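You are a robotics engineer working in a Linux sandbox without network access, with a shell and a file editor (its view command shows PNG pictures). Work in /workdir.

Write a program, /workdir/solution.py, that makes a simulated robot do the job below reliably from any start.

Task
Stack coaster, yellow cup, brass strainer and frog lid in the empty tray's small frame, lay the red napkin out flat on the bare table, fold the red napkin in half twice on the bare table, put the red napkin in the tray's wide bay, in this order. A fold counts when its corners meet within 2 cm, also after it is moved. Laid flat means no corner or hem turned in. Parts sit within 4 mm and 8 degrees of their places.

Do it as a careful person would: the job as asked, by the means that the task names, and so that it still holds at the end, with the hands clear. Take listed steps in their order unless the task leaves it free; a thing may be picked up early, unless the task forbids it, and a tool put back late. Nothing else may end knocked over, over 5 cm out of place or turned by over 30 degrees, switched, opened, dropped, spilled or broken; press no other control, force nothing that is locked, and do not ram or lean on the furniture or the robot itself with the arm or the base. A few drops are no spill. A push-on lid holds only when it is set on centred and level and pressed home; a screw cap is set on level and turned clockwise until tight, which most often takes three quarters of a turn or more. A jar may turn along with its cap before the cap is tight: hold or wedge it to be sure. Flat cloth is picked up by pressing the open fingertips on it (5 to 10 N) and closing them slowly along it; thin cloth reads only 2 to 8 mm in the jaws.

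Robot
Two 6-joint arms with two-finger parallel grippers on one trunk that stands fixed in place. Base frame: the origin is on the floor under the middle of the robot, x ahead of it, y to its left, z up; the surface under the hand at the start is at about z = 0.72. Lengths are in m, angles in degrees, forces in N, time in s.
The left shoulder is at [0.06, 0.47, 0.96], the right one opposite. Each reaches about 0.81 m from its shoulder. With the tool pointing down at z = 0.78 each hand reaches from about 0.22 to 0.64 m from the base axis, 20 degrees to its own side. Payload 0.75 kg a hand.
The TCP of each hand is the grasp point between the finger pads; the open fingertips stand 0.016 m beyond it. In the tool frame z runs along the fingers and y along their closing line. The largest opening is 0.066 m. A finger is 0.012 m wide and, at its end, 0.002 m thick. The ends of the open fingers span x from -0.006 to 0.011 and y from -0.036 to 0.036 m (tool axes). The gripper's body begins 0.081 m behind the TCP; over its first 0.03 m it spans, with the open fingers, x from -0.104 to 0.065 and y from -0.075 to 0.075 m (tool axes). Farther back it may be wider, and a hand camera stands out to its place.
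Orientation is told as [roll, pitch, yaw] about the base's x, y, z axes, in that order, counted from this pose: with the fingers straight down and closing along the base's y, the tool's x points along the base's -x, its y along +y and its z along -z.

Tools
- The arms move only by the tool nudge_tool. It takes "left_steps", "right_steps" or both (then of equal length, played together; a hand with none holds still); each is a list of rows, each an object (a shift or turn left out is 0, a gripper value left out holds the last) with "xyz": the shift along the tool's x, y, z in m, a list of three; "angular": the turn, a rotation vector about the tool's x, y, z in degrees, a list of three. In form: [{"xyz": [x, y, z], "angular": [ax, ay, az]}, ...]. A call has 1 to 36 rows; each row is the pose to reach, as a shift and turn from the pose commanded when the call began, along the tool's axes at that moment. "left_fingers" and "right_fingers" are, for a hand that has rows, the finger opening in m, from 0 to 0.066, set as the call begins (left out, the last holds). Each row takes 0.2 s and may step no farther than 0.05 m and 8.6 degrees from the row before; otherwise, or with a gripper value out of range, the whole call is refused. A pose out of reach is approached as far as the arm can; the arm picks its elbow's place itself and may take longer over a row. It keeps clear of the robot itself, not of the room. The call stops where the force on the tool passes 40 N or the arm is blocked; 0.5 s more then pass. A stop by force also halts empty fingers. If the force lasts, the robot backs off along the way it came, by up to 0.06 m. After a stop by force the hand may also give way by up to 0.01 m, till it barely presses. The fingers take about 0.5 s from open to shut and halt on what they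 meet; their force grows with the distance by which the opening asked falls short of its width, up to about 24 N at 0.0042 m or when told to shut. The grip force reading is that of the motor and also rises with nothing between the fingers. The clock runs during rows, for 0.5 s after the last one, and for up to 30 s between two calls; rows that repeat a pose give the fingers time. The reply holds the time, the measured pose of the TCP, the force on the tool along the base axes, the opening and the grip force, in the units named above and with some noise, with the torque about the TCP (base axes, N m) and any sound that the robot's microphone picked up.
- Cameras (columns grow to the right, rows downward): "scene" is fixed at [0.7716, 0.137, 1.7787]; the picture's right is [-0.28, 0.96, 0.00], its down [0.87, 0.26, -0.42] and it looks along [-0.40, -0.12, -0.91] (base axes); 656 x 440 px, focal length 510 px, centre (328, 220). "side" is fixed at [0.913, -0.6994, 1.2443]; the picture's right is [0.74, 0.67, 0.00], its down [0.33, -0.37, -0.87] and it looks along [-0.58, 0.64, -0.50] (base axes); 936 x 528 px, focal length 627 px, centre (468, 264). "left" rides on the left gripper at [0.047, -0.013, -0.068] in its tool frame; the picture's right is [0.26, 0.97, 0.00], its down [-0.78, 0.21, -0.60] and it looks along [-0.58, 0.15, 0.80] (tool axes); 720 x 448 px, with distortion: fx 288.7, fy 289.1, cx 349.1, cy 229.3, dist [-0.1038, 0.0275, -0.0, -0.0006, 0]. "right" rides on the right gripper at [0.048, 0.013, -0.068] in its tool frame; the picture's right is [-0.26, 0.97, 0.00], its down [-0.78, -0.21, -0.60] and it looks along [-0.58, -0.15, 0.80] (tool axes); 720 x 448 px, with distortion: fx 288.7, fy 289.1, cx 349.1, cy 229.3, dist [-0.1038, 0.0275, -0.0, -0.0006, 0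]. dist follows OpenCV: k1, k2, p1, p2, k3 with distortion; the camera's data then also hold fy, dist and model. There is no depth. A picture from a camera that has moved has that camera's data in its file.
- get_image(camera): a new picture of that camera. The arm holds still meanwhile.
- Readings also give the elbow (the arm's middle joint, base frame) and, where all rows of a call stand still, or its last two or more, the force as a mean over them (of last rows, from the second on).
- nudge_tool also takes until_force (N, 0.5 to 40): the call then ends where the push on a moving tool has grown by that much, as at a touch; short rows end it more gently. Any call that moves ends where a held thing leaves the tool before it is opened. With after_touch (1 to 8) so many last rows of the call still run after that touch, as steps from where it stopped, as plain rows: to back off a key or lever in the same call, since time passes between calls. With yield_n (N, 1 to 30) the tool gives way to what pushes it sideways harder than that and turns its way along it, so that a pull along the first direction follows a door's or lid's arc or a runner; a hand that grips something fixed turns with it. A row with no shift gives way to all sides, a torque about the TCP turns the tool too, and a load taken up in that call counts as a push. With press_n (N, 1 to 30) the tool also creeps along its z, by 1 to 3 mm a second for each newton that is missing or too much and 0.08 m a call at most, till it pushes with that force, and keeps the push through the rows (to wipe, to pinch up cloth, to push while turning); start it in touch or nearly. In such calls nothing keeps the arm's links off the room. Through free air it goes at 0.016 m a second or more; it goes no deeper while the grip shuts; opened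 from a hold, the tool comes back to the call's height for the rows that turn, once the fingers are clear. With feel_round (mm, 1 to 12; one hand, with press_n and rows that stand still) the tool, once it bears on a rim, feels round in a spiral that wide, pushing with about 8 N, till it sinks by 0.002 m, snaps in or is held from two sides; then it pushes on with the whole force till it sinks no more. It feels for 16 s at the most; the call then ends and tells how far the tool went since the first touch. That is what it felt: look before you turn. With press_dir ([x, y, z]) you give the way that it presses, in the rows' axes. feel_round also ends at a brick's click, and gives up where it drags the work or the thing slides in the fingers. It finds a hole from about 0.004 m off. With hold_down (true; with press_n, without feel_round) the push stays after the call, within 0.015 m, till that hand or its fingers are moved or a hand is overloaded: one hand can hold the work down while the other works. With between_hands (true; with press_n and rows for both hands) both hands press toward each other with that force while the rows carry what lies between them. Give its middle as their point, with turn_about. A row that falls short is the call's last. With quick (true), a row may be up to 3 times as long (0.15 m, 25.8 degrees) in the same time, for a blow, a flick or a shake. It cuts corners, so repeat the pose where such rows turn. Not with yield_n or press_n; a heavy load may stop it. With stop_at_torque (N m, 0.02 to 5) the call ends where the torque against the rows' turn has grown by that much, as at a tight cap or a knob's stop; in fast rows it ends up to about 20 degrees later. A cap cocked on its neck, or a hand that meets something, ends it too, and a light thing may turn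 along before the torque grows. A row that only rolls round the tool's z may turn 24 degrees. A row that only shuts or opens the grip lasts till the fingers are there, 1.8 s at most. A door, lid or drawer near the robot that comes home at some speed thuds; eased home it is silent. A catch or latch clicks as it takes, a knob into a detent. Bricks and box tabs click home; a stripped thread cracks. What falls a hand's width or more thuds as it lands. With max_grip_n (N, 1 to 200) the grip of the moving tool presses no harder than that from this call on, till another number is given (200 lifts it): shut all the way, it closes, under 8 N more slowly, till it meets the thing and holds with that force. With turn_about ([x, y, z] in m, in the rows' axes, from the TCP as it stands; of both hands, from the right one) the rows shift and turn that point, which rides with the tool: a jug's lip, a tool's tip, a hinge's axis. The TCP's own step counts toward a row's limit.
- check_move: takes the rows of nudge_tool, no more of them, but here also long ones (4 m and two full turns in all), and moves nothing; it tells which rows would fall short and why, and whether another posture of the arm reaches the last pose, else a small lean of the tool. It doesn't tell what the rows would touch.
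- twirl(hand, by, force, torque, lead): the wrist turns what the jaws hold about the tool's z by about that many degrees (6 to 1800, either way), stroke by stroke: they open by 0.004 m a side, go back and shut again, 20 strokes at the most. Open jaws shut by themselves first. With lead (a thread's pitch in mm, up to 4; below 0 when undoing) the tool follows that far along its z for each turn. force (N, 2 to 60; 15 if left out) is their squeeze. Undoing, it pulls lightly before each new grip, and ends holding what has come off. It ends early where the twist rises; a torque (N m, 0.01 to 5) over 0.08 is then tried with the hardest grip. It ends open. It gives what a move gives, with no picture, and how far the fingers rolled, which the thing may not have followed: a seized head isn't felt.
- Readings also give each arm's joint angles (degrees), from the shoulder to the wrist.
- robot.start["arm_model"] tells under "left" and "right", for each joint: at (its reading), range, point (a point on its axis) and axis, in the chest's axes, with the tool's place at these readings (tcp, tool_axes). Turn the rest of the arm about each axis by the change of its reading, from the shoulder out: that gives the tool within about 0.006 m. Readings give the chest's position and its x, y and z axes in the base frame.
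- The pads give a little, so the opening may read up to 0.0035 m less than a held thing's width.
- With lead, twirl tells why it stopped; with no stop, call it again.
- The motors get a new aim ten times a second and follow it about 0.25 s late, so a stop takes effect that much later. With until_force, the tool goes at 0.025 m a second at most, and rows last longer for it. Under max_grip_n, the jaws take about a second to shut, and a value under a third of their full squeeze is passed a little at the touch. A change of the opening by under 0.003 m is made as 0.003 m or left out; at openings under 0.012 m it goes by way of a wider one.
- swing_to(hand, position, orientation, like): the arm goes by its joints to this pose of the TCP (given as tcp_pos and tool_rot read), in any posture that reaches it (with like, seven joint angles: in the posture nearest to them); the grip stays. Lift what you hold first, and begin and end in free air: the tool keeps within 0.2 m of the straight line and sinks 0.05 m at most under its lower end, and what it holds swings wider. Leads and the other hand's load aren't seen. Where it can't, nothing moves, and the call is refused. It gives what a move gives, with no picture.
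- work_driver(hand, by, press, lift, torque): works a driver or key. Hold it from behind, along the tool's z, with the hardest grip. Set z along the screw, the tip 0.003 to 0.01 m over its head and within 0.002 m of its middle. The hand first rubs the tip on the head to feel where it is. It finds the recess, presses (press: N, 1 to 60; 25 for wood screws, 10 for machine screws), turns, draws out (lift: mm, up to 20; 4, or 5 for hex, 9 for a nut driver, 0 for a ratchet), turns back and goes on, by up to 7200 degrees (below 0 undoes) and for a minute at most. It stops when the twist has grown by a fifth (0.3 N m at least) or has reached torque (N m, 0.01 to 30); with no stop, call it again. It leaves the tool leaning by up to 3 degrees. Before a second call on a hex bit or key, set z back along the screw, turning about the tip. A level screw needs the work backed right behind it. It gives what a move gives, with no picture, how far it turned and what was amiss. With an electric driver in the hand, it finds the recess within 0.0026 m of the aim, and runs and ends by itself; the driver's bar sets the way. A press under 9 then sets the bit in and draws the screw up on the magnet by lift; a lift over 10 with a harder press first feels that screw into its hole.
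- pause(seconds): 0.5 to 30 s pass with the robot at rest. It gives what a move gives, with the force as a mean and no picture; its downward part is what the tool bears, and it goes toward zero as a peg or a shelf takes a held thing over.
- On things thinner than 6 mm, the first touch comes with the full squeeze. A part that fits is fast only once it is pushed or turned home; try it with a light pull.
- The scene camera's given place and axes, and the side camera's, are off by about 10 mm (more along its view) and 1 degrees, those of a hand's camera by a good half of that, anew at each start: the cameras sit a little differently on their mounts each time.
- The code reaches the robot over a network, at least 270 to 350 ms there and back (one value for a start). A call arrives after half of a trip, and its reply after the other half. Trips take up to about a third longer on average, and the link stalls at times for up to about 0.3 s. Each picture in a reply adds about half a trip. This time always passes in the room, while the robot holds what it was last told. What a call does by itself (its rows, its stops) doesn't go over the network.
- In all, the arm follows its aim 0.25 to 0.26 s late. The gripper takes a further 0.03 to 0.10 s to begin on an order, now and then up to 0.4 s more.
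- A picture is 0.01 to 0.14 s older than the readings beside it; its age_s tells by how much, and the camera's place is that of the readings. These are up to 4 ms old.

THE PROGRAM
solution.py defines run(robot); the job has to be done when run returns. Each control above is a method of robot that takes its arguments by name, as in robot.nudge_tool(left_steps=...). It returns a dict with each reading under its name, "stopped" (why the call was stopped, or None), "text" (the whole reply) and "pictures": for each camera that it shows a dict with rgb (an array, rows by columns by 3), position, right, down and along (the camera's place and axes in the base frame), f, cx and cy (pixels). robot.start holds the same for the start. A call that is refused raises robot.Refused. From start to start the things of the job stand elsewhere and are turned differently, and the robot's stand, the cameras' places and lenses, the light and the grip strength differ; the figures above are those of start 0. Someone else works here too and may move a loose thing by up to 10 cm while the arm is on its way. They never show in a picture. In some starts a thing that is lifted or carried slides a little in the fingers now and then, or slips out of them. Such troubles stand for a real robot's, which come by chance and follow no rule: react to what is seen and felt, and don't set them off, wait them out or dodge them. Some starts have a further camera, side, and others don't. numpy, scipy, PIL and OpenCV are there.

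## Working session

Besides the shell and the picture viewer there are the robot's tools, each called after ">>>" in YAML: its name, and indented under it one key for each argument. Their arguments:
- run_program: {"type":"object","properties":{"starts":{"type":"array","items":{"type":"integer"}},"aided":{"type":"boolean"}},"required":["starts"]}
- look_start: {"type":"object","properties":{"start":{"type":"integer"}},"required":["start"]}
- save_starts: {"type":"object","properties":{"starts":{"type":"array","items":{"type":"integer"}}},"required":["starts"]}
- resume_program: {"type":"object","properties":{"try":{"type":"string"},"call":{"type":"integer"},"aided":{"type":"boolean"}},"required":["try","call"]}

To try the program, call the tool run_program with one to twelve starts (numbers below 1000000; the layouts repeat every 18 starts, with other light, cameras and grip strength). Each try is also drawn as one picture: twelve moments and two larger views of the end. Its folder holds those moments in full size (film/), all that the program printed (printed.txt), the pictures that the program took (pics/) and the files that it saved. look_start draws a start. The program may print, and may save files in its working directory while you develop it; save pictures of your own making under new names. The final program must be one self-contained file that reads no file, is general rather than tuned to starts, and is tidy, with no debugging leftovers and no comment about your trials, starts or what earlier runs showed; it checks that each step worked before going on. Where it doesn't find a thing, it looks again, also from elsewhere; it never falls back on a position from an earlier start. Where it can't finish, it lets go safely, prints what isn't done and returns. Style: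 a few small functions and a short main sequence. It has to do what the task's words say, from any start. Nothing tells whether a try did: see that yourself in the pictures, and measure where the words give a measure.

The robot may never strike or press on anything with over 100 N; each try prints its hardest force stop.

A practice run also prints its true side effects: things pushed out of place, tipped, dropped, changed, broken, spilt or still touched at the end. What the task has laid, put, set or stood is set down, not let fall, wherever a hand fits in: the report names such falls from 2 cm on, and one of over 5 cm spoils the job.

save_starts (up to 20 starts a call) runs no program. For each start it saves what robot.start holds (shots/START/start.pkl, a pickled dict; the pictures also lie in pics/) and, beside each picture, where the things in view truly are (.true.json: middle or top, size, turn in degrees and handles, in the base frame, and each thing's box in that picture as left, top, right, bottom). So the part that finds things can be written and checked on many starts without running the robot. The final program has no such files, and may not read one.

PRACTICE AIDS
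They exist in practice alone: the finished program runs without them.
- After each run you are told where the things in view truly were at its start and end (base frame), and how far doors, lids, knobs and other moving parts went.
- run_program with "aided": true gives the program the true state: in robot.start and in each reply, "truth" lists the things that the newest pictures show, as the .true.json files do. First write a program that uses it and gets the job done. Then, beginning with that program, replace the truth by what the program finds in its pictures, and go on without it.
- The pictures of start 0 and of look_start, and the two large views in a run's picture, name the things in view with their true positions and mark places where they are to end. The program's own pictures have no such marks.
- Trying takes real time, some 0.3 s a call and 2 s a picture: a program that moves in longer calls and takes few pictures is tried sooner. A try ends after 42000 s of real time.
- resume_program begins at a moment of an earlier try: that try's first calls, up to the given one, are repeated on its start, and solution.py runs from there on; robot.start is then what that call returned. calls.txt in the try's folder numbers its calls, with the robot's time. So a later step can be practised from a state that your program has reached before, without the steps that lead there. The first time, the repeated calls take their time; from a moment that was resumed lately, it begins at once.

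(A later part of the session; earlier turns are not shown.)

```bash
cd /workdir && cat src/a_base.py src/b1_room.py src/b2_robot.py
```

```text
"""Stacks a guest tea set in its tray, then lays out, folds and stows the napkin.

The scene camera finds things and checks each step; the hand cameras calibrate the arms
and measure close up. A hand's pose is that of the point between its fingertips.
Lengths are in metres and angles in degrees unless a comment says otherwise.
"""
import copy
from collections import namedtuple
from contextlib import suppress
from functools import partial
from itertools import product

import cv2
import numpy as np
from scipy import ndimage
from scipy.optimize import least_squares
from scipy.spatial.transform import Rotation

TABLE = 0.72                 # height of the table top
TIP = 0.016                  # fingertips beyond the TCP
OPEN = 0.066                 # largest finger opening
UP = np.array([0.0, 0.0, 1.0])


class Trouble(Exception):
    """A step that could not be done."""


# ---------------------------------------------------------------- geometry

def turn(vector):
    """Rotation matrix of a rotation vector in radians."""
    return cv2.Rodrigues(np.asarray(vector, float))[0]


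def frame(rotation=np.eye(3), position=(0, 0, 0)):
    pose = np.eye(4)
    pose[:3, :3], pose[:3, 3] = rotation, position
    return pose


def level(position, yaw=0.0):
    return frame(turn(UP * np.radians(yaw)), position)


def hand_pose(tip, yaw=0.0, lean=0.0):
    """Fingers down, closing across the heading yaw and leaning toward it."""
    return level(tip, yaw) @ frame(turn([0, -np.radians(lean), 0]) @ np.diag([-1.0, 1, -1]))


def aimed(target, yaw, lean, away):
    """A hand pose at a distance from the target, which then shows clear of the fingers in its camera."""
    return hand_pose(target, yaw, lean) @ frame(position=[0.3 * away - 0.014, 0, -away])


def shifted(pose, by):
    return frame(position=by) @ pose


def nudged(pose, change):
    """The pose after a shift and a turn (radians) about its own origin."""
    return frame(turn(change[3:]) @ pose[:3, :3], pose[:3, 3] + change[:3])


def tilted(pose, yaw, tilt):
    """The hand with its fingers swung toward a heading."""
    return nudged(pose, np.r_[0, 0, 0, -toward(yaw + 90) * np.radians(tilt)])


def apply(pose, points):
    return np.asarray(points) @ pose[:3, :3].T + pose[:3, 3]


def gap(a, b):
    """Shift and rotation vector (radians) from pose a to pose b, in base axes."""
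    return b[:3, 3] - a[:3, 3], Rotation.from_matrix(b[:3, :3] @ a[:3, :3].T).as_rotvec()


def between(a, b, share):
    shift, spin = gap(a, b)
    return frame(turn(spin * share) @ a[:3, :3], a[:3, 3] + shift * share)


def norm(v):
    return np.linalg.norm(v, axis=-1)


def dot(a, b):
    return np.sum(a * b, axis=-1)


def unit(v):
    return v / (norm(v)[..., None] + 1e-12)


def heading(v):
    return np.degrees(np.arctan2(v[1], v[0]))


def toward(yaw):
    return np.array([np.cos(np.radians(yaw)), np.sin(np.radians(yaw)), 0.0])


def wrap(angle, period=360):
    return (angle + period / 2) % period - period / 2


def at_height(point, height):
    return np.array([point[0], point[1], TABLE + height])


# ---------------------------------------------------------------- keeping clear

def hand_balls():
    """Balls that enclose a hand, fingers first: x, y, z and radius in its frame, and the side it opens to."""
    fingers = [(0, side * r / 2, -back, r, side) for back, r in ((.03, .009), (.055, .015), (.08, .021))
               for side in (-1, 1)]
    rail = [(x, y, -.11, .017, 0) for x in (-.015, .015) for y in (-.06, -.03, 0, .03, .06)]
    camera = [(x, y, -.093, .016, 0) for x in (.04, .053) for y in (-.012, .012)]
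    rest = [(-.05, 0, -.125, .025, 0), (-.085, 0, -.125, .028, 0), (-.085, 0, -.15, .025, 0),
            (0, 0, -.15, .04, 0), (0, 0, -.19, .04, 0)]
    return np.array(fingers + rail + camera + rest)


class Room:
    """What the arms must keep clear of, and how far poses fail to."""

    BALLS = hand_balls()
    RADII = np.r_[BALLS[:, 3], [.04] * 5]
    MARGIN = 0.007

    def __init__(self):
        self.boxes, self.edge = {}, None
        self.put("platform", [-.04, 0, .81], [.218, .62, .05])

    def put(self, name, middle, half, yaw=0.0):
        self.boxes[name] = (level(middle, yaw), np.array(half))

    def top_near(self, point, radius):
        """The height of the tallest thing on the table within a radius of a point."""
        return max([TABLE] + [pose[2, 3] + half[2] for pose, half in self.boxes.values() if norm(
            np.maximum(np.abs((point - pose[:3, 3]) @ pose[:3, :2]) - half[:2], 0)) <= radius])

    def bare(self, points, margin):
        """Whether all points lie on the bare table, with a margin to its edge and to the things on it."""
        return all(point[0] > self.edge + margin and self.top_near(point, margin) == TABLE for point in points)

    def arm_strain(self, arm, poses, width):
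        """For a stack of poses: the centres of the arm's balls, and by how much each limit is passed."""
        elbow, wrist, angles = arm.posture(poses)
        local = self.BALLS[:, :3] + np.outer(self.BALLS[:, 4], [0, width / 2, 0])
        hand = np.einsum("nij,kj->nki", poses[:, :3, :3], local) + poses[:, None, :3, 3]
        balls = np.hstack([hand, wrist[:, None] + (elbow - wrist)[:, None] * np.linspace(0, 1, 5)[:, None]])
        span = norm(wrist - arm.shoulder)[:, None]
        down, aside = angles[:, 1:2] * np.cos(np.radians(angles[:, :1])), angles[:, 1:2] * np.sin(np.radians(angles[:, :1]))
        over = [span - 0.57, 0.2 - span, (np.abs(angles[:, 1:]) - [118, 162]) / 500, (29 - down - np.hypot(aside, 10)) / 500,
                (TABLE + self.MARGIN + self.RADII - balls[..., 2])[:, 6:]]
        for pose, half in self.boxes.values():
            beyond = np.abs((balls - pose[:3, 3]) @ pose[:3, :3]) - half
            over.append(self.RADII + self.MARGIN - norm(np.maximum(beyond, 0)) - np.minimum(beyond.max(-1), 0))
        return balls, np.hstack(over)

    def strain(self, poses, widths):
        """By how much each limit is passed, for stacks of poses of one or both arms."""
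        parts = [self.arm_strain(arm, poses[arm], widths[arm]) for arm in poses]
        over = [part[1] for part in parts]
        if len(parts) == 2:
            apart = norm(parts[0][0][:, :, None] - parts[1][0][:, None]) - self.RADII - self.RADII[:, None]
            over.append(1.5 * self.MARGIN - apart.min(-1))
        return np.maximum(np.hstack(over), 0)

    def ease(self, goals, widths, give, change=None):
        """Poses near the goals that pass no limit, the change that leads to them and the strain left.

        give tells, for each arm that may yield, how readily it does: the shift, then the turns
        about its heading, its closing line and the vertical.
        """
        scale = np.concatenate([np.r_[[g[0]] * 3, np.radians(g[1:])] for g in give.values()])
        last = np.zeros(len(scale)) if change is None else change
        change, probes = last, np.vstack([np.zeros(len(scale)), np.eye(len(scale)) * 0.01])

        def varied(changes):
            poses = {arm: np.repeat(goal[None], len(changes), 0) for arm, goal in goals.items()}
            for arm, part in zip(give, np.split(changes * scale, len(give), 1)):
                axes = level([0, 0, 0], heading(goals[arm][:3, 1]) - 90)[:3, :3]
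                tilt, spin = (Rotation.from_rotvec(part[:, 3:] * share @ axes.T) for share in ([1, 1, 0], [0, 0, 1]))
                poses[arm][:, :3, :3] = (spin * tilt).as_matrix() @ goals[arm][:3, :3]
                poses[arm][:, :3, 3] += part[:, :3]
            return poses

        for count in range(30):
            over = self.strain(varied(change + probes), widths) / 0.001
            slope = (over[1:] - over[0]) / 0.01
            step = np.linalg.solve(slope @ slope.T + np.eye(len(scale)), -slope @ over[0] - change + 0.5 * last)
            if norm(step) < 0.01:
                break
            change = change + step / max(1, norm(step) / (0.5 * 0.85 ** count))
        poses = varied(change[None])
        return {arm: poses[arm][0] for arm in give}, change, self.strain(poses, widths).max()


# ---------------------------------------------------------------- the robot

# How readily a hand yields, as Room.ease takes it.
FREE = (0.01, 15, 15, 15)    # empty, in the air
HELD = (0, 15, 20, 15)       # with cloth in its fingers
LEVEL = (0, 0, 15, 4)        # both fingertips at one height


class Arm:
    """Kinematics of one arm, with its lag and the errors that its readings do not show."""

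    JOINTS = [0, 1, 3, 4, 5, 6]
    # Spread of the errors: joint zeros (radians), base shift, camera shift and turn.
    SPREAD = np.array([.012, .008, .008, .04, .04, .05] + [.006] * 3 + [.004] * 3 + [.008] * 3)
    # How far friction lets each joint trail its command.
    PLAY = np.radians([.15, .65, .42, .1, .12, .1])

    def __init__(self, side, start):
        model, chest = start["arm_model"][side], np.array(start["chest position"])
        self.side = side
        self.zero = np.radians(model["at"])[self.JOINTS]
        self.limits = np.radians(model["range"])[self.JOINTS]
        self.points = np.array(model["point"])[self.JOINTS] + chest
        self.axes = unit(np.array(model["axis"])[self.JOINTS])
        tool = Rotation.from_matrix(np.array(model["tool_axes"]).T).as_matrix()
        self.tool = frame(tool, model["tcp"] + chest) @ frame(position=UP * TIP)
        self.shoulder = self.points[1]
        self.error, self.wood = np.zeros(len(self.SPREAD)), None
        self.floor = 0.0             # how high the fingertips seem to be when they touch the table
        self.note(start)
        self.play = np.zeros(6)
        self.take_stock()

    def note(self, reply):
        angles = Rotation.from_euler("xyz", reply[self.side + "_tool_rot"], degrees=True)
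        tcp = frame(angles.as_matrix() @ np.diag([-1.0, 1, -1]), reply[self.side + "_tcp_pos"])
        self.read = tcp @ frame(position=UP * TIP)
        self.joints = self.solve(self.read, np.radians(reply[self.side + "_joint angles"])[self.JOINTS])[0]
        self.width = reply[self.side + "_grip_width"]

    def take_stock(self):
        """Counts what the hand has missed so far as done, so that the next move makes up for it."""
        self.sent = self.chain(self.joints + self.play)[0]

    def chain(self, joints):
        """The hand's pose, and a point and the axis of each joint."""
        pose, points, axes = np.eye(4), [], []
        for point, axis, angle in zip(self.points, self.axes, joints - self.zero):
            points.append(apply(pose, point))
            axes.append(pose[:3, :3] @ axis)
            spin = turn(axis * angle)
            pose = pose @ frame(spin, point - spin @ point)
        return pose @ self.tool, np.array(points), np.array(axes)

    def solve(self, pose, joints):
        """Joint angles near the given ones for a pose, and how far they miss it."""
        for _ in range(25):
            now, points, axes = self.chain(joints)
            miss = np.concatenate(gap(now, pose))
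            if norm(miss) < 2e-5:
                break
            slope = np.hstack([np.cross(axes, now[:3, 3] - points), axes]).T
            step = slope.T @ np.linalg.solve(slope @ slope.T + 1e-4 * np.eye(6), miss)
            joints = np.clip(joints + step / max(1, 2 * norm(step)), *self.limits.T)
        return joints, norm(miss)

    def posture(self, poses):
        """For a stack of hand poses: elbows, wrists, and the wrist's swing, bend and roll in degrees."""
        fingers = poses[:, :3, 2]
        wrist = poses[:, :3, 3] - 0.216 * fingers
        span = norm(wrist - self.shoulder)[:, None]
        out = (wrist - self.shoulder) / span
        hinge = unit(np.cross(UP, out))
        along = (span ** 2 + 0.306 ** 2 - 0.3 ** 2) / (2 * span)
        elbow = self.shoulder + out * along + np.cross(out, hinge) * np.sqrt(np.maximum(0.306 ** 2 - along ** 2, 0))
        fore = unit(wrist - elbow)
        axis = unit(np.cross(fore, fingers))
        swing, roll, flat = (np.arctan2(dot(np.cross(a, b), about), dot(a, b)) for a, b, about in (
            (hinge, axis, fore), (axis, poses[:, :3, 1], fingers), (hinge, poses[:, :3, 1], fingers)))
        bend = np.arccos(np.clip(dot(fore, fingers), -1, 1))
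        return elbow, wrist, np.degrees([swing, bend, flat + wrap(roll - flat, 2 * np.pi)]).T

    def halfway(self, a, b):
        """A pose between two, on the way round that the wrist can roll."""
        outward = np.array([heading(pose[:3, 3] - self.shoulder) for pose in (a, b)])
        first, last = outward + wrap([heading(pose[:3, 1]) - 90 for pose in (a, b)] - outward)
        half = np.r_[0, 0, 0, UP * np.radians(last - first) / 2]
        return between(nudged(a, half), nudged(b, -half), 0.5)

    def true_pose(self, joints, error):
        return shifted(self.chain(joints + error[:6])[0], error[6:9])

    @property
    def pose(self):
        return self.true_pose(self.joints, self.error)

    @property
    def tip(self):
        return self.pose[:3, 3]

    def pressing(self, force):
        """The options that make a call press straight down."""
        return {"press_n": force, "press_dir": (-self.pose[2, :3]).tolist()}

    def outline(self):
        """Centres and radii of balls that cover the whole arm."""
        elbow, wrist, _ = self.posture(self.pose[None])
        links = np.vstack([np.linspace(wrist[0], elbow[0], 12), np.linspace(elbow[0], self.shoulder, 10)])
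        hand = Room.BALLS[:, :3] + np.outer(Room.BALLS[:, 4], [0, self.width / 2, 0])
        tips = [(0, side * self.width / 2, -back) for side in (-1, 1) for back in (.005, .017, .042)]
        return (np.vstack([apply(self.pose, np.vstack([hand, tips])), links]),
                np.r_[Room.BALLS[:, 3], [.005, .007, .012] * 2, [.03] * 12, [.045] * 10])

    def lead(self, poses):
        """Commands that take the hand truly through the poses, each with the joints' share of play."""
        joints, anchor, play, last, out = self.joints, self.joints, self.play, self.sent, []
        for pose in poses:
            joints = self.solve(shifted(pose, -self.error[6:9]), joints + self.error[:6])[0] - self.error[:6]
            moved = np.abs(joints - anchor) > 0.001
            play = np.where(moved, self.PLAY * np.sign(joints - anchor), play)
            anchor = np.where(moved, joints, anchor)
            command = self.chain(anchor + play)[0]
            shift, spin = gap(last, command)
            last = between(last, command, 1 / max(1, norm(shift) / 0.046, norm(spin) / 0.11))
            out.append((last, play))
        return out

    def row(self, command):
        """The step from the last command to this one, as nudge_tool takes it."""
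        step = frame(position=UP * TIP) @ np.linalg.inv(self.sent) @ command @ frame(position=-UP * TIP)
        return {"xyz": step[:3, 3].tolist(),
                "angular": Rotation.from_matrix(step[:3, :3]).as_rotvec(degrees=True).tolist()}


class Rig:
    """Both arms and the cameras."""

    def __init__(self, robot):
        self.robot = robot
        self.left, self.right = Arm("left", robot.start), Arm("right", robot.start)
        self.arms = (self.left, self.right)
        self.room, self.stand = Room(), Stand()

    def look(self, arm=None):
        """A new picture from a hand's camera, or else from the scene camera."""
        mount = arm or self.stand
        picture = self.robot.get_image(camera=mount.side)["pictures"][mount.side]
        return View(picture, mount, [other for other in self.arms if other is not arm])

    def ease(self, stations, give, grip=None, alone=False):
        """The stations, changed so as to keep clear and in reach, and the worst strain that is left."""
        eased, change, worst = [], None, 0.0
        widths = {arm: arm.width if grip is None or arm not in stations[0] else grip for arm in self.arms}
        for goals in stations:
            others = {} if alone else now(self.arms)
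            poses, change, strain = self.room.ease({**others, **goals}, widths, {arm: give for arm in goals}, change)
            eased.append(poses)
            worst = max(worst, strain)
        return eased, worst

    def steer(self, *stations, give=HELD, **options):
        """A move on which the hands turn aside as far as they must, and pass by a station that stops them."""
        way = fill([now(stations[0]), *stations], 0.04, 12)
        way, strain = self.ease(way, give, options.get("grip"))
        if strain > Room.MARGIN:
            raise Trouble("no clear way for the arms")
        for attempt in range(3):
            if self.move(*way, **options):
                return True
            reached = np.argmin([sum(norm(arm.tip - goal[:3, 3]) for arm, goal in goals.items()) for goals in way])
            way = way[reached + 2:] or way[-1:]
        return False

    def travel(self, goals, over=0.13, give=FREE, speed=0.17, **options):
        """Takes the hands up to a height over the table, across and down to their goals."""
        def raised(pose):
            return shifted(pose, UP * max(0, TABLE + over - pose[2, 3]))

        first, last = ({arm: raised(poses[arm]) for arm in goals} for poses in (now(goals), goals))
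        halfway = {arm: arm.halfway(first[arm], last[arm]) for arm in goals}
        return self.steer(first, halfway, last, goals, give=give, speed=speed, **options)

    def move(self, *stations, speed=0.14, grip=None, free=True, **options):
        """Takes the hands through stations, each a pose for every moving arm. True unless stopped.

        What a free move misses, the next one makes up for; not so where a touch may hold it back.
        """
        arms = list(stations[0])
        dense = fill([now(arms), *stations], 0.2 * speed, 5.0)
        plans = {arm: arm.lead([station[arm] for station in dense]) for arm in arms}
        for first in range(0, len(dense), 27):
            part = {arm: plan[first:first + 27] for arm, plan in plans.items()}
            if not self.send({arm: [arm.row(pose) for pose, _ in plan] for arm, plan in part.items()}, grip, options):
                return False
            for arm, plan in part.items():
                arm.sent, arm.play = plan[-1]
        for arm in arms:
            if free:
                arm.take_stock()
        return True

    def send(self, rows, grip, options):
        call = dict(options)
        for arm in rows:
            call[arm.side + "_steps"] = rows[arm]
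            if grip is not None:
                call[arm.side + "_fingers"] = float(grip)
        try:
            reply = self.robot.nudge_tool(**call)
        except self.robot.Refused as refusal:
            raise Trouble(f"a move was refused ({refusal})")
        short = bool(reply["stopped"]) or "out of reach" in reply["text"]
        for arm in self.arms:
            arm.note(reply)
            if reply["stopped"] or (arm in rows and (short or "press_n" in options)):
                arm.take_stock()
        return not short

    def lower(self, goals, hover=0.005, within=0.0012, point=(0, 0, 0)):
        """Stops over the goals to correct what a point of the hand misses, then goes down. False if held up."""
        def off(arm):
            return norm(apply(arm.pose - goals[arm], point)[:2]) > within

        if not self.move(lifted(goals, hover), speed=0.045):
            return False
        for _ in range(4):
            if arms := list(filter(off, goals)):
                self.move({arm: shifted(goals[arm], UP * (arm.tip[2] - goals[arm][2, 3] - .0005)) for arm in arms})
        return self.move(goals, speed=0.02, free=False) and all(arm.tip[2] < goals[arm][2, 3] + .004 for arm in goals)

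    def stay(self, arms, rows=1, grip=None, **options):
        self.send({arm: [{"xyz": [0, 0, 0]}] * rows for arm in arms}, grip, options)

    def press(self, arm, force, rows, grip=None, **options):
        self.stay([arm], rows, grip, **arm.pressing(force), **options)


def now(arms):
    return {arm: arm.pose for arm in arms}


def lifted(poses, height):
    return {arm: shifted(pose, UP * height) for arm, pose in poses.items()}


def fill(stations, shift, spin):
    """The stations after the first, with more between them so that no step exceeds shift or spin."""
    dense = []
    for last, goals in zip(stations, stations[1:]):
        gaps = [gap(last[arm], goals[arm]) for arm in goals]
        count = max(1, int(np.ceil(max(max(norm(s) / shift, np.degrees(norm(r)) / spin) for s, r in gaps))))
        dense += [{arm: between(last[arm], goals[arm], (k + 1) / count) for arm in goals} for k in range(count)]
    return dense
```

```bash
cd /workdir && cat src/f_cloth.py src/g_lay.py src/i_main.py
```

```text
# ---------------------------------------------------------------- seeing and gripping the napkin

SIDE = 0.268                 # length of a hem as it lies
HOLD = 0.121                 # half the distance between two hands that hold a hem by its corners


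class Outline:
    """The napkin's outline in a square area of a picture, taken to lie at a height over the table."""

    def __init__(self, view, middle, half, height=0.003):
        cell = max(0.0007, half / 280)
        points = grid(middle[:2] - half, middle[:2] + half, cell, height)
        tints, seen = view.from_above(points)
        red = ndimage.binary_opening(seen & (tints[..., 0] - tints[..., 1] > (.2 if isinstance(view.mount, Arm) else .4)))
        rims = cv2.findContours(red.astype(np.uint8), cv2.RETR_EXTERNAL, cv2.CHAIN_APPROX_NONE)[0]
        rim = max(rims, key=cv2.contourArea, default=np.zeros((1, 1, 2), np.int32))
        column, row = rim[:, 0].T
        run = np.r_[0, np.cumsum(norm(np.diff(points[row, column], axis=0)))]
        even = np.searchsorted(run, np.arange(0, run[-1] + 1e-6, 0.001)).clip(0, len(run) - 1)
        self.rim = points[row, column][even]
        self.real = ndimage.binary_erosion(seen, iterations=4)[row, column][even]
        self.area = cv2.contourArea(rim) * cell ** 2
        inside = cv2.fillPoly(np.zeros(red.shape, np.uint8), [rim], 1)
        self.middle = points[inside > 0].mean(0)
        self.inner = points[::4, ::4][ndimage.distance_transform_edt(inside)[::4, ::4] * cell > .026]

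    def tips(self, span=22, widest=125):
        """Its corners anticlockwise, each a point and the heading into the cloth, as judged over span mm of rim."""
        back, ahead = (unit(np.roll(self.rim, step, 0) - self.rim) for step in (span, -span))
        sharp = np.where(np.cross(ahead, back)[:, 2] > 0, dot(back, ahead), -1) + 1e-9 * np.arange(len(back))
        peaks = (sharp == ndimage.maximum_filter1d(sharp, 2 * span, mode="wrap")) & (sharp > np.cos(np.radians(widest)))
        found = []
        for index in np.flatnonzero(peaks & ndimage.minimum_filter1d(self.real, span, mode="wrap")):
            near, inward = np.take(self.rim, index + np.arange(-6, 7), 0, mode="wrap"), back[index] + ahead[index]
            found.append((near[np.argmin(near @ inward)], heading(inward)))
        return found

    def tip_near(self, point, within, **options):
        """The corner that is nearest to a point, or None."""
        near = [tip for tip in self.tips(**options) if norm((tip[0] - point)[:2]) < within]
        return min(near, key=lambda tip: norm((tip[0] - point)[:2]), default=None)

    def farthest(self, corner, way):
        """The point of the rim near a corner that lies farthest along a way; None if that is out of sight."""
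        near = norm((self.rim - corner)[:, :2]) < .045
        index = np.argmax(self.rim @ way + near)
        return self.rim[index] if near[index] and self.real[index] else None

    def fills(self, length, width, slack):
        """Whether it is about a rectangle of this size."""
        size = sorted(cv2.minAreaRect(self.rim[:, :2].astype(np.float32))[1])
        return np.allclose(size, [width, length], atol=slack) and self.area > (.92 - 6 * slack) * size[0] * size[1]

    def corners(self):
        """Its outermost points near left, near right, far right and far left."""
        yaw = wrap(cv2.minAreaRect(self.rim[:, :2].astype(np.float32))[2], 90)
        return np.array([self.rim[np.argmax(self.rim @ toward(yaw + 135 + 90 * k))] for k in range(4)])


def overview(rig, height=0.003):
    """The napkin's outline in the scene picture."""
    return Outline(look_over(rig), np.array([rig.room.edge + .2, TRAY.place[1] - .3]), 0.5, height)


def pinch_pose(tip, inward, bite, yaw, lean):
    """The fingertips on the table either side of a corner, reaching in from its tip as far as the bite."""
    pose = hand_pose([0, 0, 0], yaw, lean)
    end = apply(pose, np.outer(np.linspace(-.006, .011, 18), [1, 0, 0]))
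    low = end[:, 2].min()
    return shifted(pose, at_height(tip + toward(inward) * (bite - max(end[end[:, 2] < low + .003] @ toward(inward))), -low))


def stance(rig, arm, tip, inward, width=0.05, bite=0.023, lean=10, outward=False):
    """What the easiest pinch of a corner costs, and its pose as a function of the corner's place."""
    options = [(2 * abs(turn_) + abs(tilt - lean), inward + 180 * outward + turn_, tilt)
               for turn_ in range(-30, 31, 5) for tilt in range(-20, 51, 5)]
    poses = np.array([pinch_pose(tip, inward, bite, yaw, tilt) for _, yaw, tilt in options])
    over = rig.room.arm_strain(arm, poses, width)[1].max(1)
    brink = poses[:, 0, 3] - np.abs(poses[:, 0, 1]) * width / 2 < rig.room.edge
    costs = np.array([cost for cost, *_ in options]) + 3000 * np.maximum(over + .003, 0) + NO_WAY * (brink | (over > .005))
    return costs.min(), lambda place: pinch_pose(place, inward, bite, *options[costs.argmin()][1:])


def has_cloth(*arms):
    return all(.0006 < arm.width < .012 for arm in arms)


def close_ups(rig, corners, width):
    """Looks at a corner with each hand, and returns where they truly are; None if one is not there."""
    rig.travel({arm: aimed(at_height(tip, 0), yaw, -5, .08) for arm, (tip, yaw) in corners.items()}, over=.1, grip=width)
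    found = {arm: Outline(rig.look(arm), tip, .07).tip_near(tip, .03) for arm, (tip, _) in corners.items()}
    return found if all(found.values()) else None


def sweep(rig, goals, width):
    """Sets the open fingertips on the table and shuts them on the cloth between them."""
    rig.steer(lifted(goals, .03), give=(0.003, 10, 10, 5), grip=width, max_grip_n=200)
    rig.lower(goals, hover=.014, within=.002)
    for arm in goals:
        rig.press(arm, 6, 3)
        arm.floor = np.clip(arm.tip[2] - goals[arm][2, 3] + .001, -.005, .002)
        for force in (6, 4, 3):
            if arm.width > .012:
                rig.press(arm, force, 2, grip=0)
    return has_cloth(*goals)


def pinch_corners(rig, corners):
    """Takes a corner of a single layer in each hand."""
    found = close_ups(rig, {arm: (tip, heading(stance(rig, arm, tip, inward)[1](tip)[:3, 1]) - 90)
                            for arm, (tip, inward) in corners.items()}, 0.05)
    if found is None:
        return False
    plans = {arm: stance(rig, arm, found[arm][0], corners[arm][1]) for arm in found}
    return all(cost < NO_WAY for cost, _ in plans.values()) and sweep(
        rig, {arm: pose(found[arm][0]) for arm, (_, pose) in plans.items()}, 0.05)


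def let_go(rig, arms, width=0.045):
    rig.stay(arms, grip=width)
    rig.steer(lifted(now(arms), .05), give=FREE, speed=0.08)


def hem(rig, site, ahead, height, lean):
    """Both hands holding a hem by its corners, ahead of a point and at a height."""
    return {arm: hand_pose(site + [ahead, HOLD * side, height + arm.floor], -45 * side, lean)
            for arm, side in zip(rig.arms, (1, -1))}


# ---------------------------------------------------------------- laying the napkin out
# Corners that trail over the table come to lie flat. So the hands lay the napkin down toward the robot
# by its near corners; where those are not to be had, they first lay it down the other way round.

# Stations of a held hem on its way down: distance from the end, height, and lean of the hands.
LAY = [(.34, .245, 55), (.205, .21, 35), (.125, .16, 20), (.055, .08, 10), (.012, .025, 10)]


def lane(room, x, half):
    """The lowest and highest y along which a thing of this half width can be drawn over bare table toward x."""
    free = [y for y in np.arange(DISH.place[1], TRAY.place[1], .005)
            if room.bare([at_height([x + ahead, y], 0) for ahead in np.arange(0, SIDE, .02)], 0.005)]
    if len(free) * .005 < SIDE:
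        raise Trouble("there is no room on the table for the napkin")
    half = min(half, (free[-1] - free[0]) / 2)
    return free[0] + half, free[-1] - half


def lay_site(room):
    """Where the middle of the flat napkin's near hem is to lie."""
    x = max(room.edge + .03, .29)
    return at_height([x, np.clip(0, *lane(room, x, SIDE / 2 + .05))], 0)


def cheapest(rig, arm, options, width):
    """Of these poses, each with a cost, the best one that the arm can take. Or None."""
    over = rig.room.arm_strain(arm, np.array([pose for _, pose in options]), width)[1].max(1)
    best = np.argmin([cost for cost, _ in options] + 1e4 * np.maximum(over + .008, 0))
    return options[best][1] if over[best] < .003 else None


def pinch_wad(rig, arm, goal):
    """Presses the open fingertips on the cloth below them and shuts them."""
    rig.lower({arm: goal}, hover=.035, within=.002)
    rig.press(arm, 6, 3)
    rig.press(arm, 6, 1, grip=0)
    return arm.width > .0006


def draw_out(rig, outline, site):
    """Draws the napkin low out of the dish and away from the robot, so that two corners trail flat behind."""
    arm, yaw = rig.right, DISH.yaw + 90
    wad = at_height(outline.middle + toward(yaw - 10) * .043, .008)
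    goal = cheapest(rig, arm, [(abs(turn_) + lean, hand_pose(wad, yaw + turn_, lean))
                               for turn_ in range(-70, 71, 10) for lean in range(0, 41, 5)], .06)
    if goal is None:
        raise Trouble("cannot reach the napkin in the dish")
    rig.travel({arm: shifted(goal, UP * .07)}, grip=.06, max_grip_n=12)
    if still_there(DISH, rig.look(arm)) and pinch_wad(rig, arm, goal):
        far = min(site[0] + .17, .52)
        reach = arm.shoulder[1] + np.sqrt(.69 ** 2 - (far - arm.shoulder[0]) ** 2)
        y = min(TRAY.place[1] - .225, reach, max(DISH.place[1] + .31, site[0] - .31))
        start, bend, end = arm.tip, at_height([site[0] + .075, y], .065), at_height([far, y], .05)
        turned_by = heading(arm.pose[:3, 1]) - 90 - yaw
        way = [(at_height(start, .07), yaw), (at_height(.6 * start + .4 * bend, .08), 95), (bend - [0, .04, 0], 88),
               (bend + [.025, -.01, 0], 70), (end, 50), (at_height(end, .015), 50)]
        rig.steer(*[{arm: hand_pose(tip, heading_ + turned_by, 10)} for tip, heading_ in way], speed=0.1, free=False)
    let_go(rig, [arm])


def far_grips(rig, outline, site):
    """Pinches near the napkin's two far corners, or one pinch where both hands do not fit or reach."""
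    goals = {}
    for arm, side in sorted(zip(rig.arms, (1, -1)), key=lambda hand: -hand[1] * site[1]):
        goal = cheapest(rig, arm, [(lean / 2 - 1000 * point @ toward(55 * side),
                                    hand_pose(at_height(point, .003), heading(point - arm.shoulder) * .8, lean))
                                   for point in [outline.middle, *outline.inner] for lean in (0, 15, 30)], .04)
        if goal is not None and rig.ease([{**goals, arm: goal}], (0, 0, 0, 0), .04)[1] < .003:
            goals[arm] = goal
    if not goals:
        raise Trouble("cannot reach the napkin")
    return goals


def shake_out(rig, outline, site):
    """Lifts the napkin by the top layer of its far side, and lays it down away from the robot."""
    goals = far_grips(rig, outline, site)
    rig.travel(lifted(goals, .06), grip=.04, max_grip_n=200)
    held = [arm for arm, goal in goals.items() if pinch_wad(rig, arm, goal)]
    if len(held) == len(goals):
        half = norm(held[0].tip - held[-1].tip) / 2
        way = [{arm: hand_pose(site + [SIDE - back, half * side, height], -30 * side, 10)
                for arm, side in zip(rig.arms, (1, -1)) if arm in held} for back, height, _ in [(.34, .32, 0), *LAY]]
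        rig.steer(lifted(now(held), .05), speed=0.08)
        rig.steer(lifted(now(held), .2), way[0], give=(0.003, 15, 20, 15), free=False)
        rig.steer(*way[1:], give=(0.003, 15, 20, 15), speed=0.1, free=False)
    let_go(rig, list(goals))


def near_hem(rig, outline):
    """Two neighbouring corners on the near or right side that the left and the right hand can take. Or None."""
    tips = outline.tips(widest=112)
    pairs = [(left, right) for left, right in zip(tips, tips[1:] + tips[:1])
             if -140 < heading(right[0] - left[0]) < -10 and .12 < norm(right[0] - left[0]) < .3
             and rig.room.bare([left[0], right[0]], .012)
             and all(stance(rig, arm, *tip)[0] < NO_WAY for arm, tip in zip(rig.arms, (left, right)))]
    return max(pairs, key=lambda pair: pair[1][0] @ toward(-98), default=None)


def take_in_turn(rig, first, other):
    """Pinches a corner with the right hand, pulls a hem straight by it, and pinches the hem's other end."""
    left, right = rig.arms
    if not pinch_corners(rig, {right: first}):
        return False
    way = heading(right.tip - other[0]) - P.get('swing', 0)
    goal = at_height(other[0] + toward(way) * max(norm(right.tip - other[0]), .235), P.get('lift', .05))
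    rig.steer(lifted(now([right]), .035), {right: hand_pose(goal, way + 135, 10)}, speed=0.08)
    other = Outline(rig.look(), other[0], .16).tip_near(other[0], .1)
    return bool(other) and pinch_corners(rig, {left: (other[0], heading(right.tip - other[0]) + 45)}) and has_cloth(right)


def spread(rig, site):
    """Lifts the napkin by the two held corners and lays it down from its far hem to the site."""
    far = min(LAY[0][0], .67 - site[0])
    rig.steer(lifted(now(rig.arms), .04), speed=0.08)
    rig.steer(hem(rig, site, .08, .15, 10), hem(rig, site, .2, .31, 35), hem(rig, site, far + .005, .30, 55),
              give=(0.003, 15, 20, 15), free=False)
    rig.steer(*[hem(rig, site, min(ahead, far), height, lean) for ahead, height, lean in LAY],
              give=(0.002, 15, 20, 15), speed=0.1, free=False)
    rig.steer(hem(rig, site, .002, .006, 10), speed=0.06, free=False)


def trails_flat(rig, site):
    """Whether the napkin lies stretched out beyond the hands, with both far corners sharp."""
    outline = Outline(rig.look(), site + [SIDE / 2, 0, 0], .22)
    far = [outline.tip_near(site + [.25, side * SIDE / 2, 0], .05, span=16, widest=115) for side in (1, -1)]
    return all(far) and norm(far[0][0] - far[1][0]) > .25 and all(
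        norm(tip - arm.tip) > .236 for (tip, _), arm in zip(far, rig.arms))


def lies_flat(outline, site):
    """Whether the napkin lies flat at the site, with each of its corners sharp."""
    corners = outline.corners()
    sides, diagonals = (norm(corners - np.roll(corners, step, 0)) for step in (1, 2))
    return (all(outline.tip_near(corner, .008, span=16, widest=115) for corner in corners) and outline.area > .064
            and sides.min() > .24 and diagonals.min() > .355 and norm(corners[:2].mean(0) - site) < .05)


def lay_out(rig):
    """Lays the napkin out flat on the bare table."""
    tries = 0
    for attempt in range(10):
        outline, site = overview(rig), lay_site(rig.room)
        if lies_flat(outline, site):
            return
        pair = tries < 2 and near_hem(rig, outline)
        if norm((outline.middle - DISH.place)[:2]) < .06:
            draw_out(rig, overview(rig, .02), site)
        elif pair:
            for _ in range(3 * take_in_turn(rig, *pair[::-1])):
                spread(rig, site)
                if not has_cloth(*rig.arms) or trails_flat(rig, site):
                    break
            let_go(rig, rig.arms)
        else:
            shake_out(rig, outline, site)
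        tries = tries + 1 if pair else 0
    raise Trouble("the napkin does not lie flat")


# ---------------------------------------------------------------- the job

def withdraw(rig):
    """Sets down whatever the hands still hold, and takes them clear."""
    for arm in rig.arms:
        if .0006 < arm.width < .059:
            floor = rig.room.top_near(arm.tip, .03) + .003
            rig.move({arm: shifted(arm.pose, UP * min(0, floor - arm.tip[2]))}, speed=0.04, free=False, until_force=10)
            rig.stay([arm], grip=OPEN)
            rig.move(lifted(now([arm]), .06), speed=0.06)
    park(rig)


def run(robot):
    rig = Rig(robot)
    steps = {"find the things": survey,
             **{f"stack the {part.name}": partial(stack, part=part) for part in PARTS},
             "lay out and fold the napkin": fold_napkin,
             "put the napkin in the tray": stow}
    try:
        for name in list(steps):
            steps[name](rig)
            del steps[name]
    except Trouble as trouble:
        print(f"Not done: {'; '.join(steps)}. Reason: {trouble}.")
        with suppress(Trouble):
            withdraw(rig)
```

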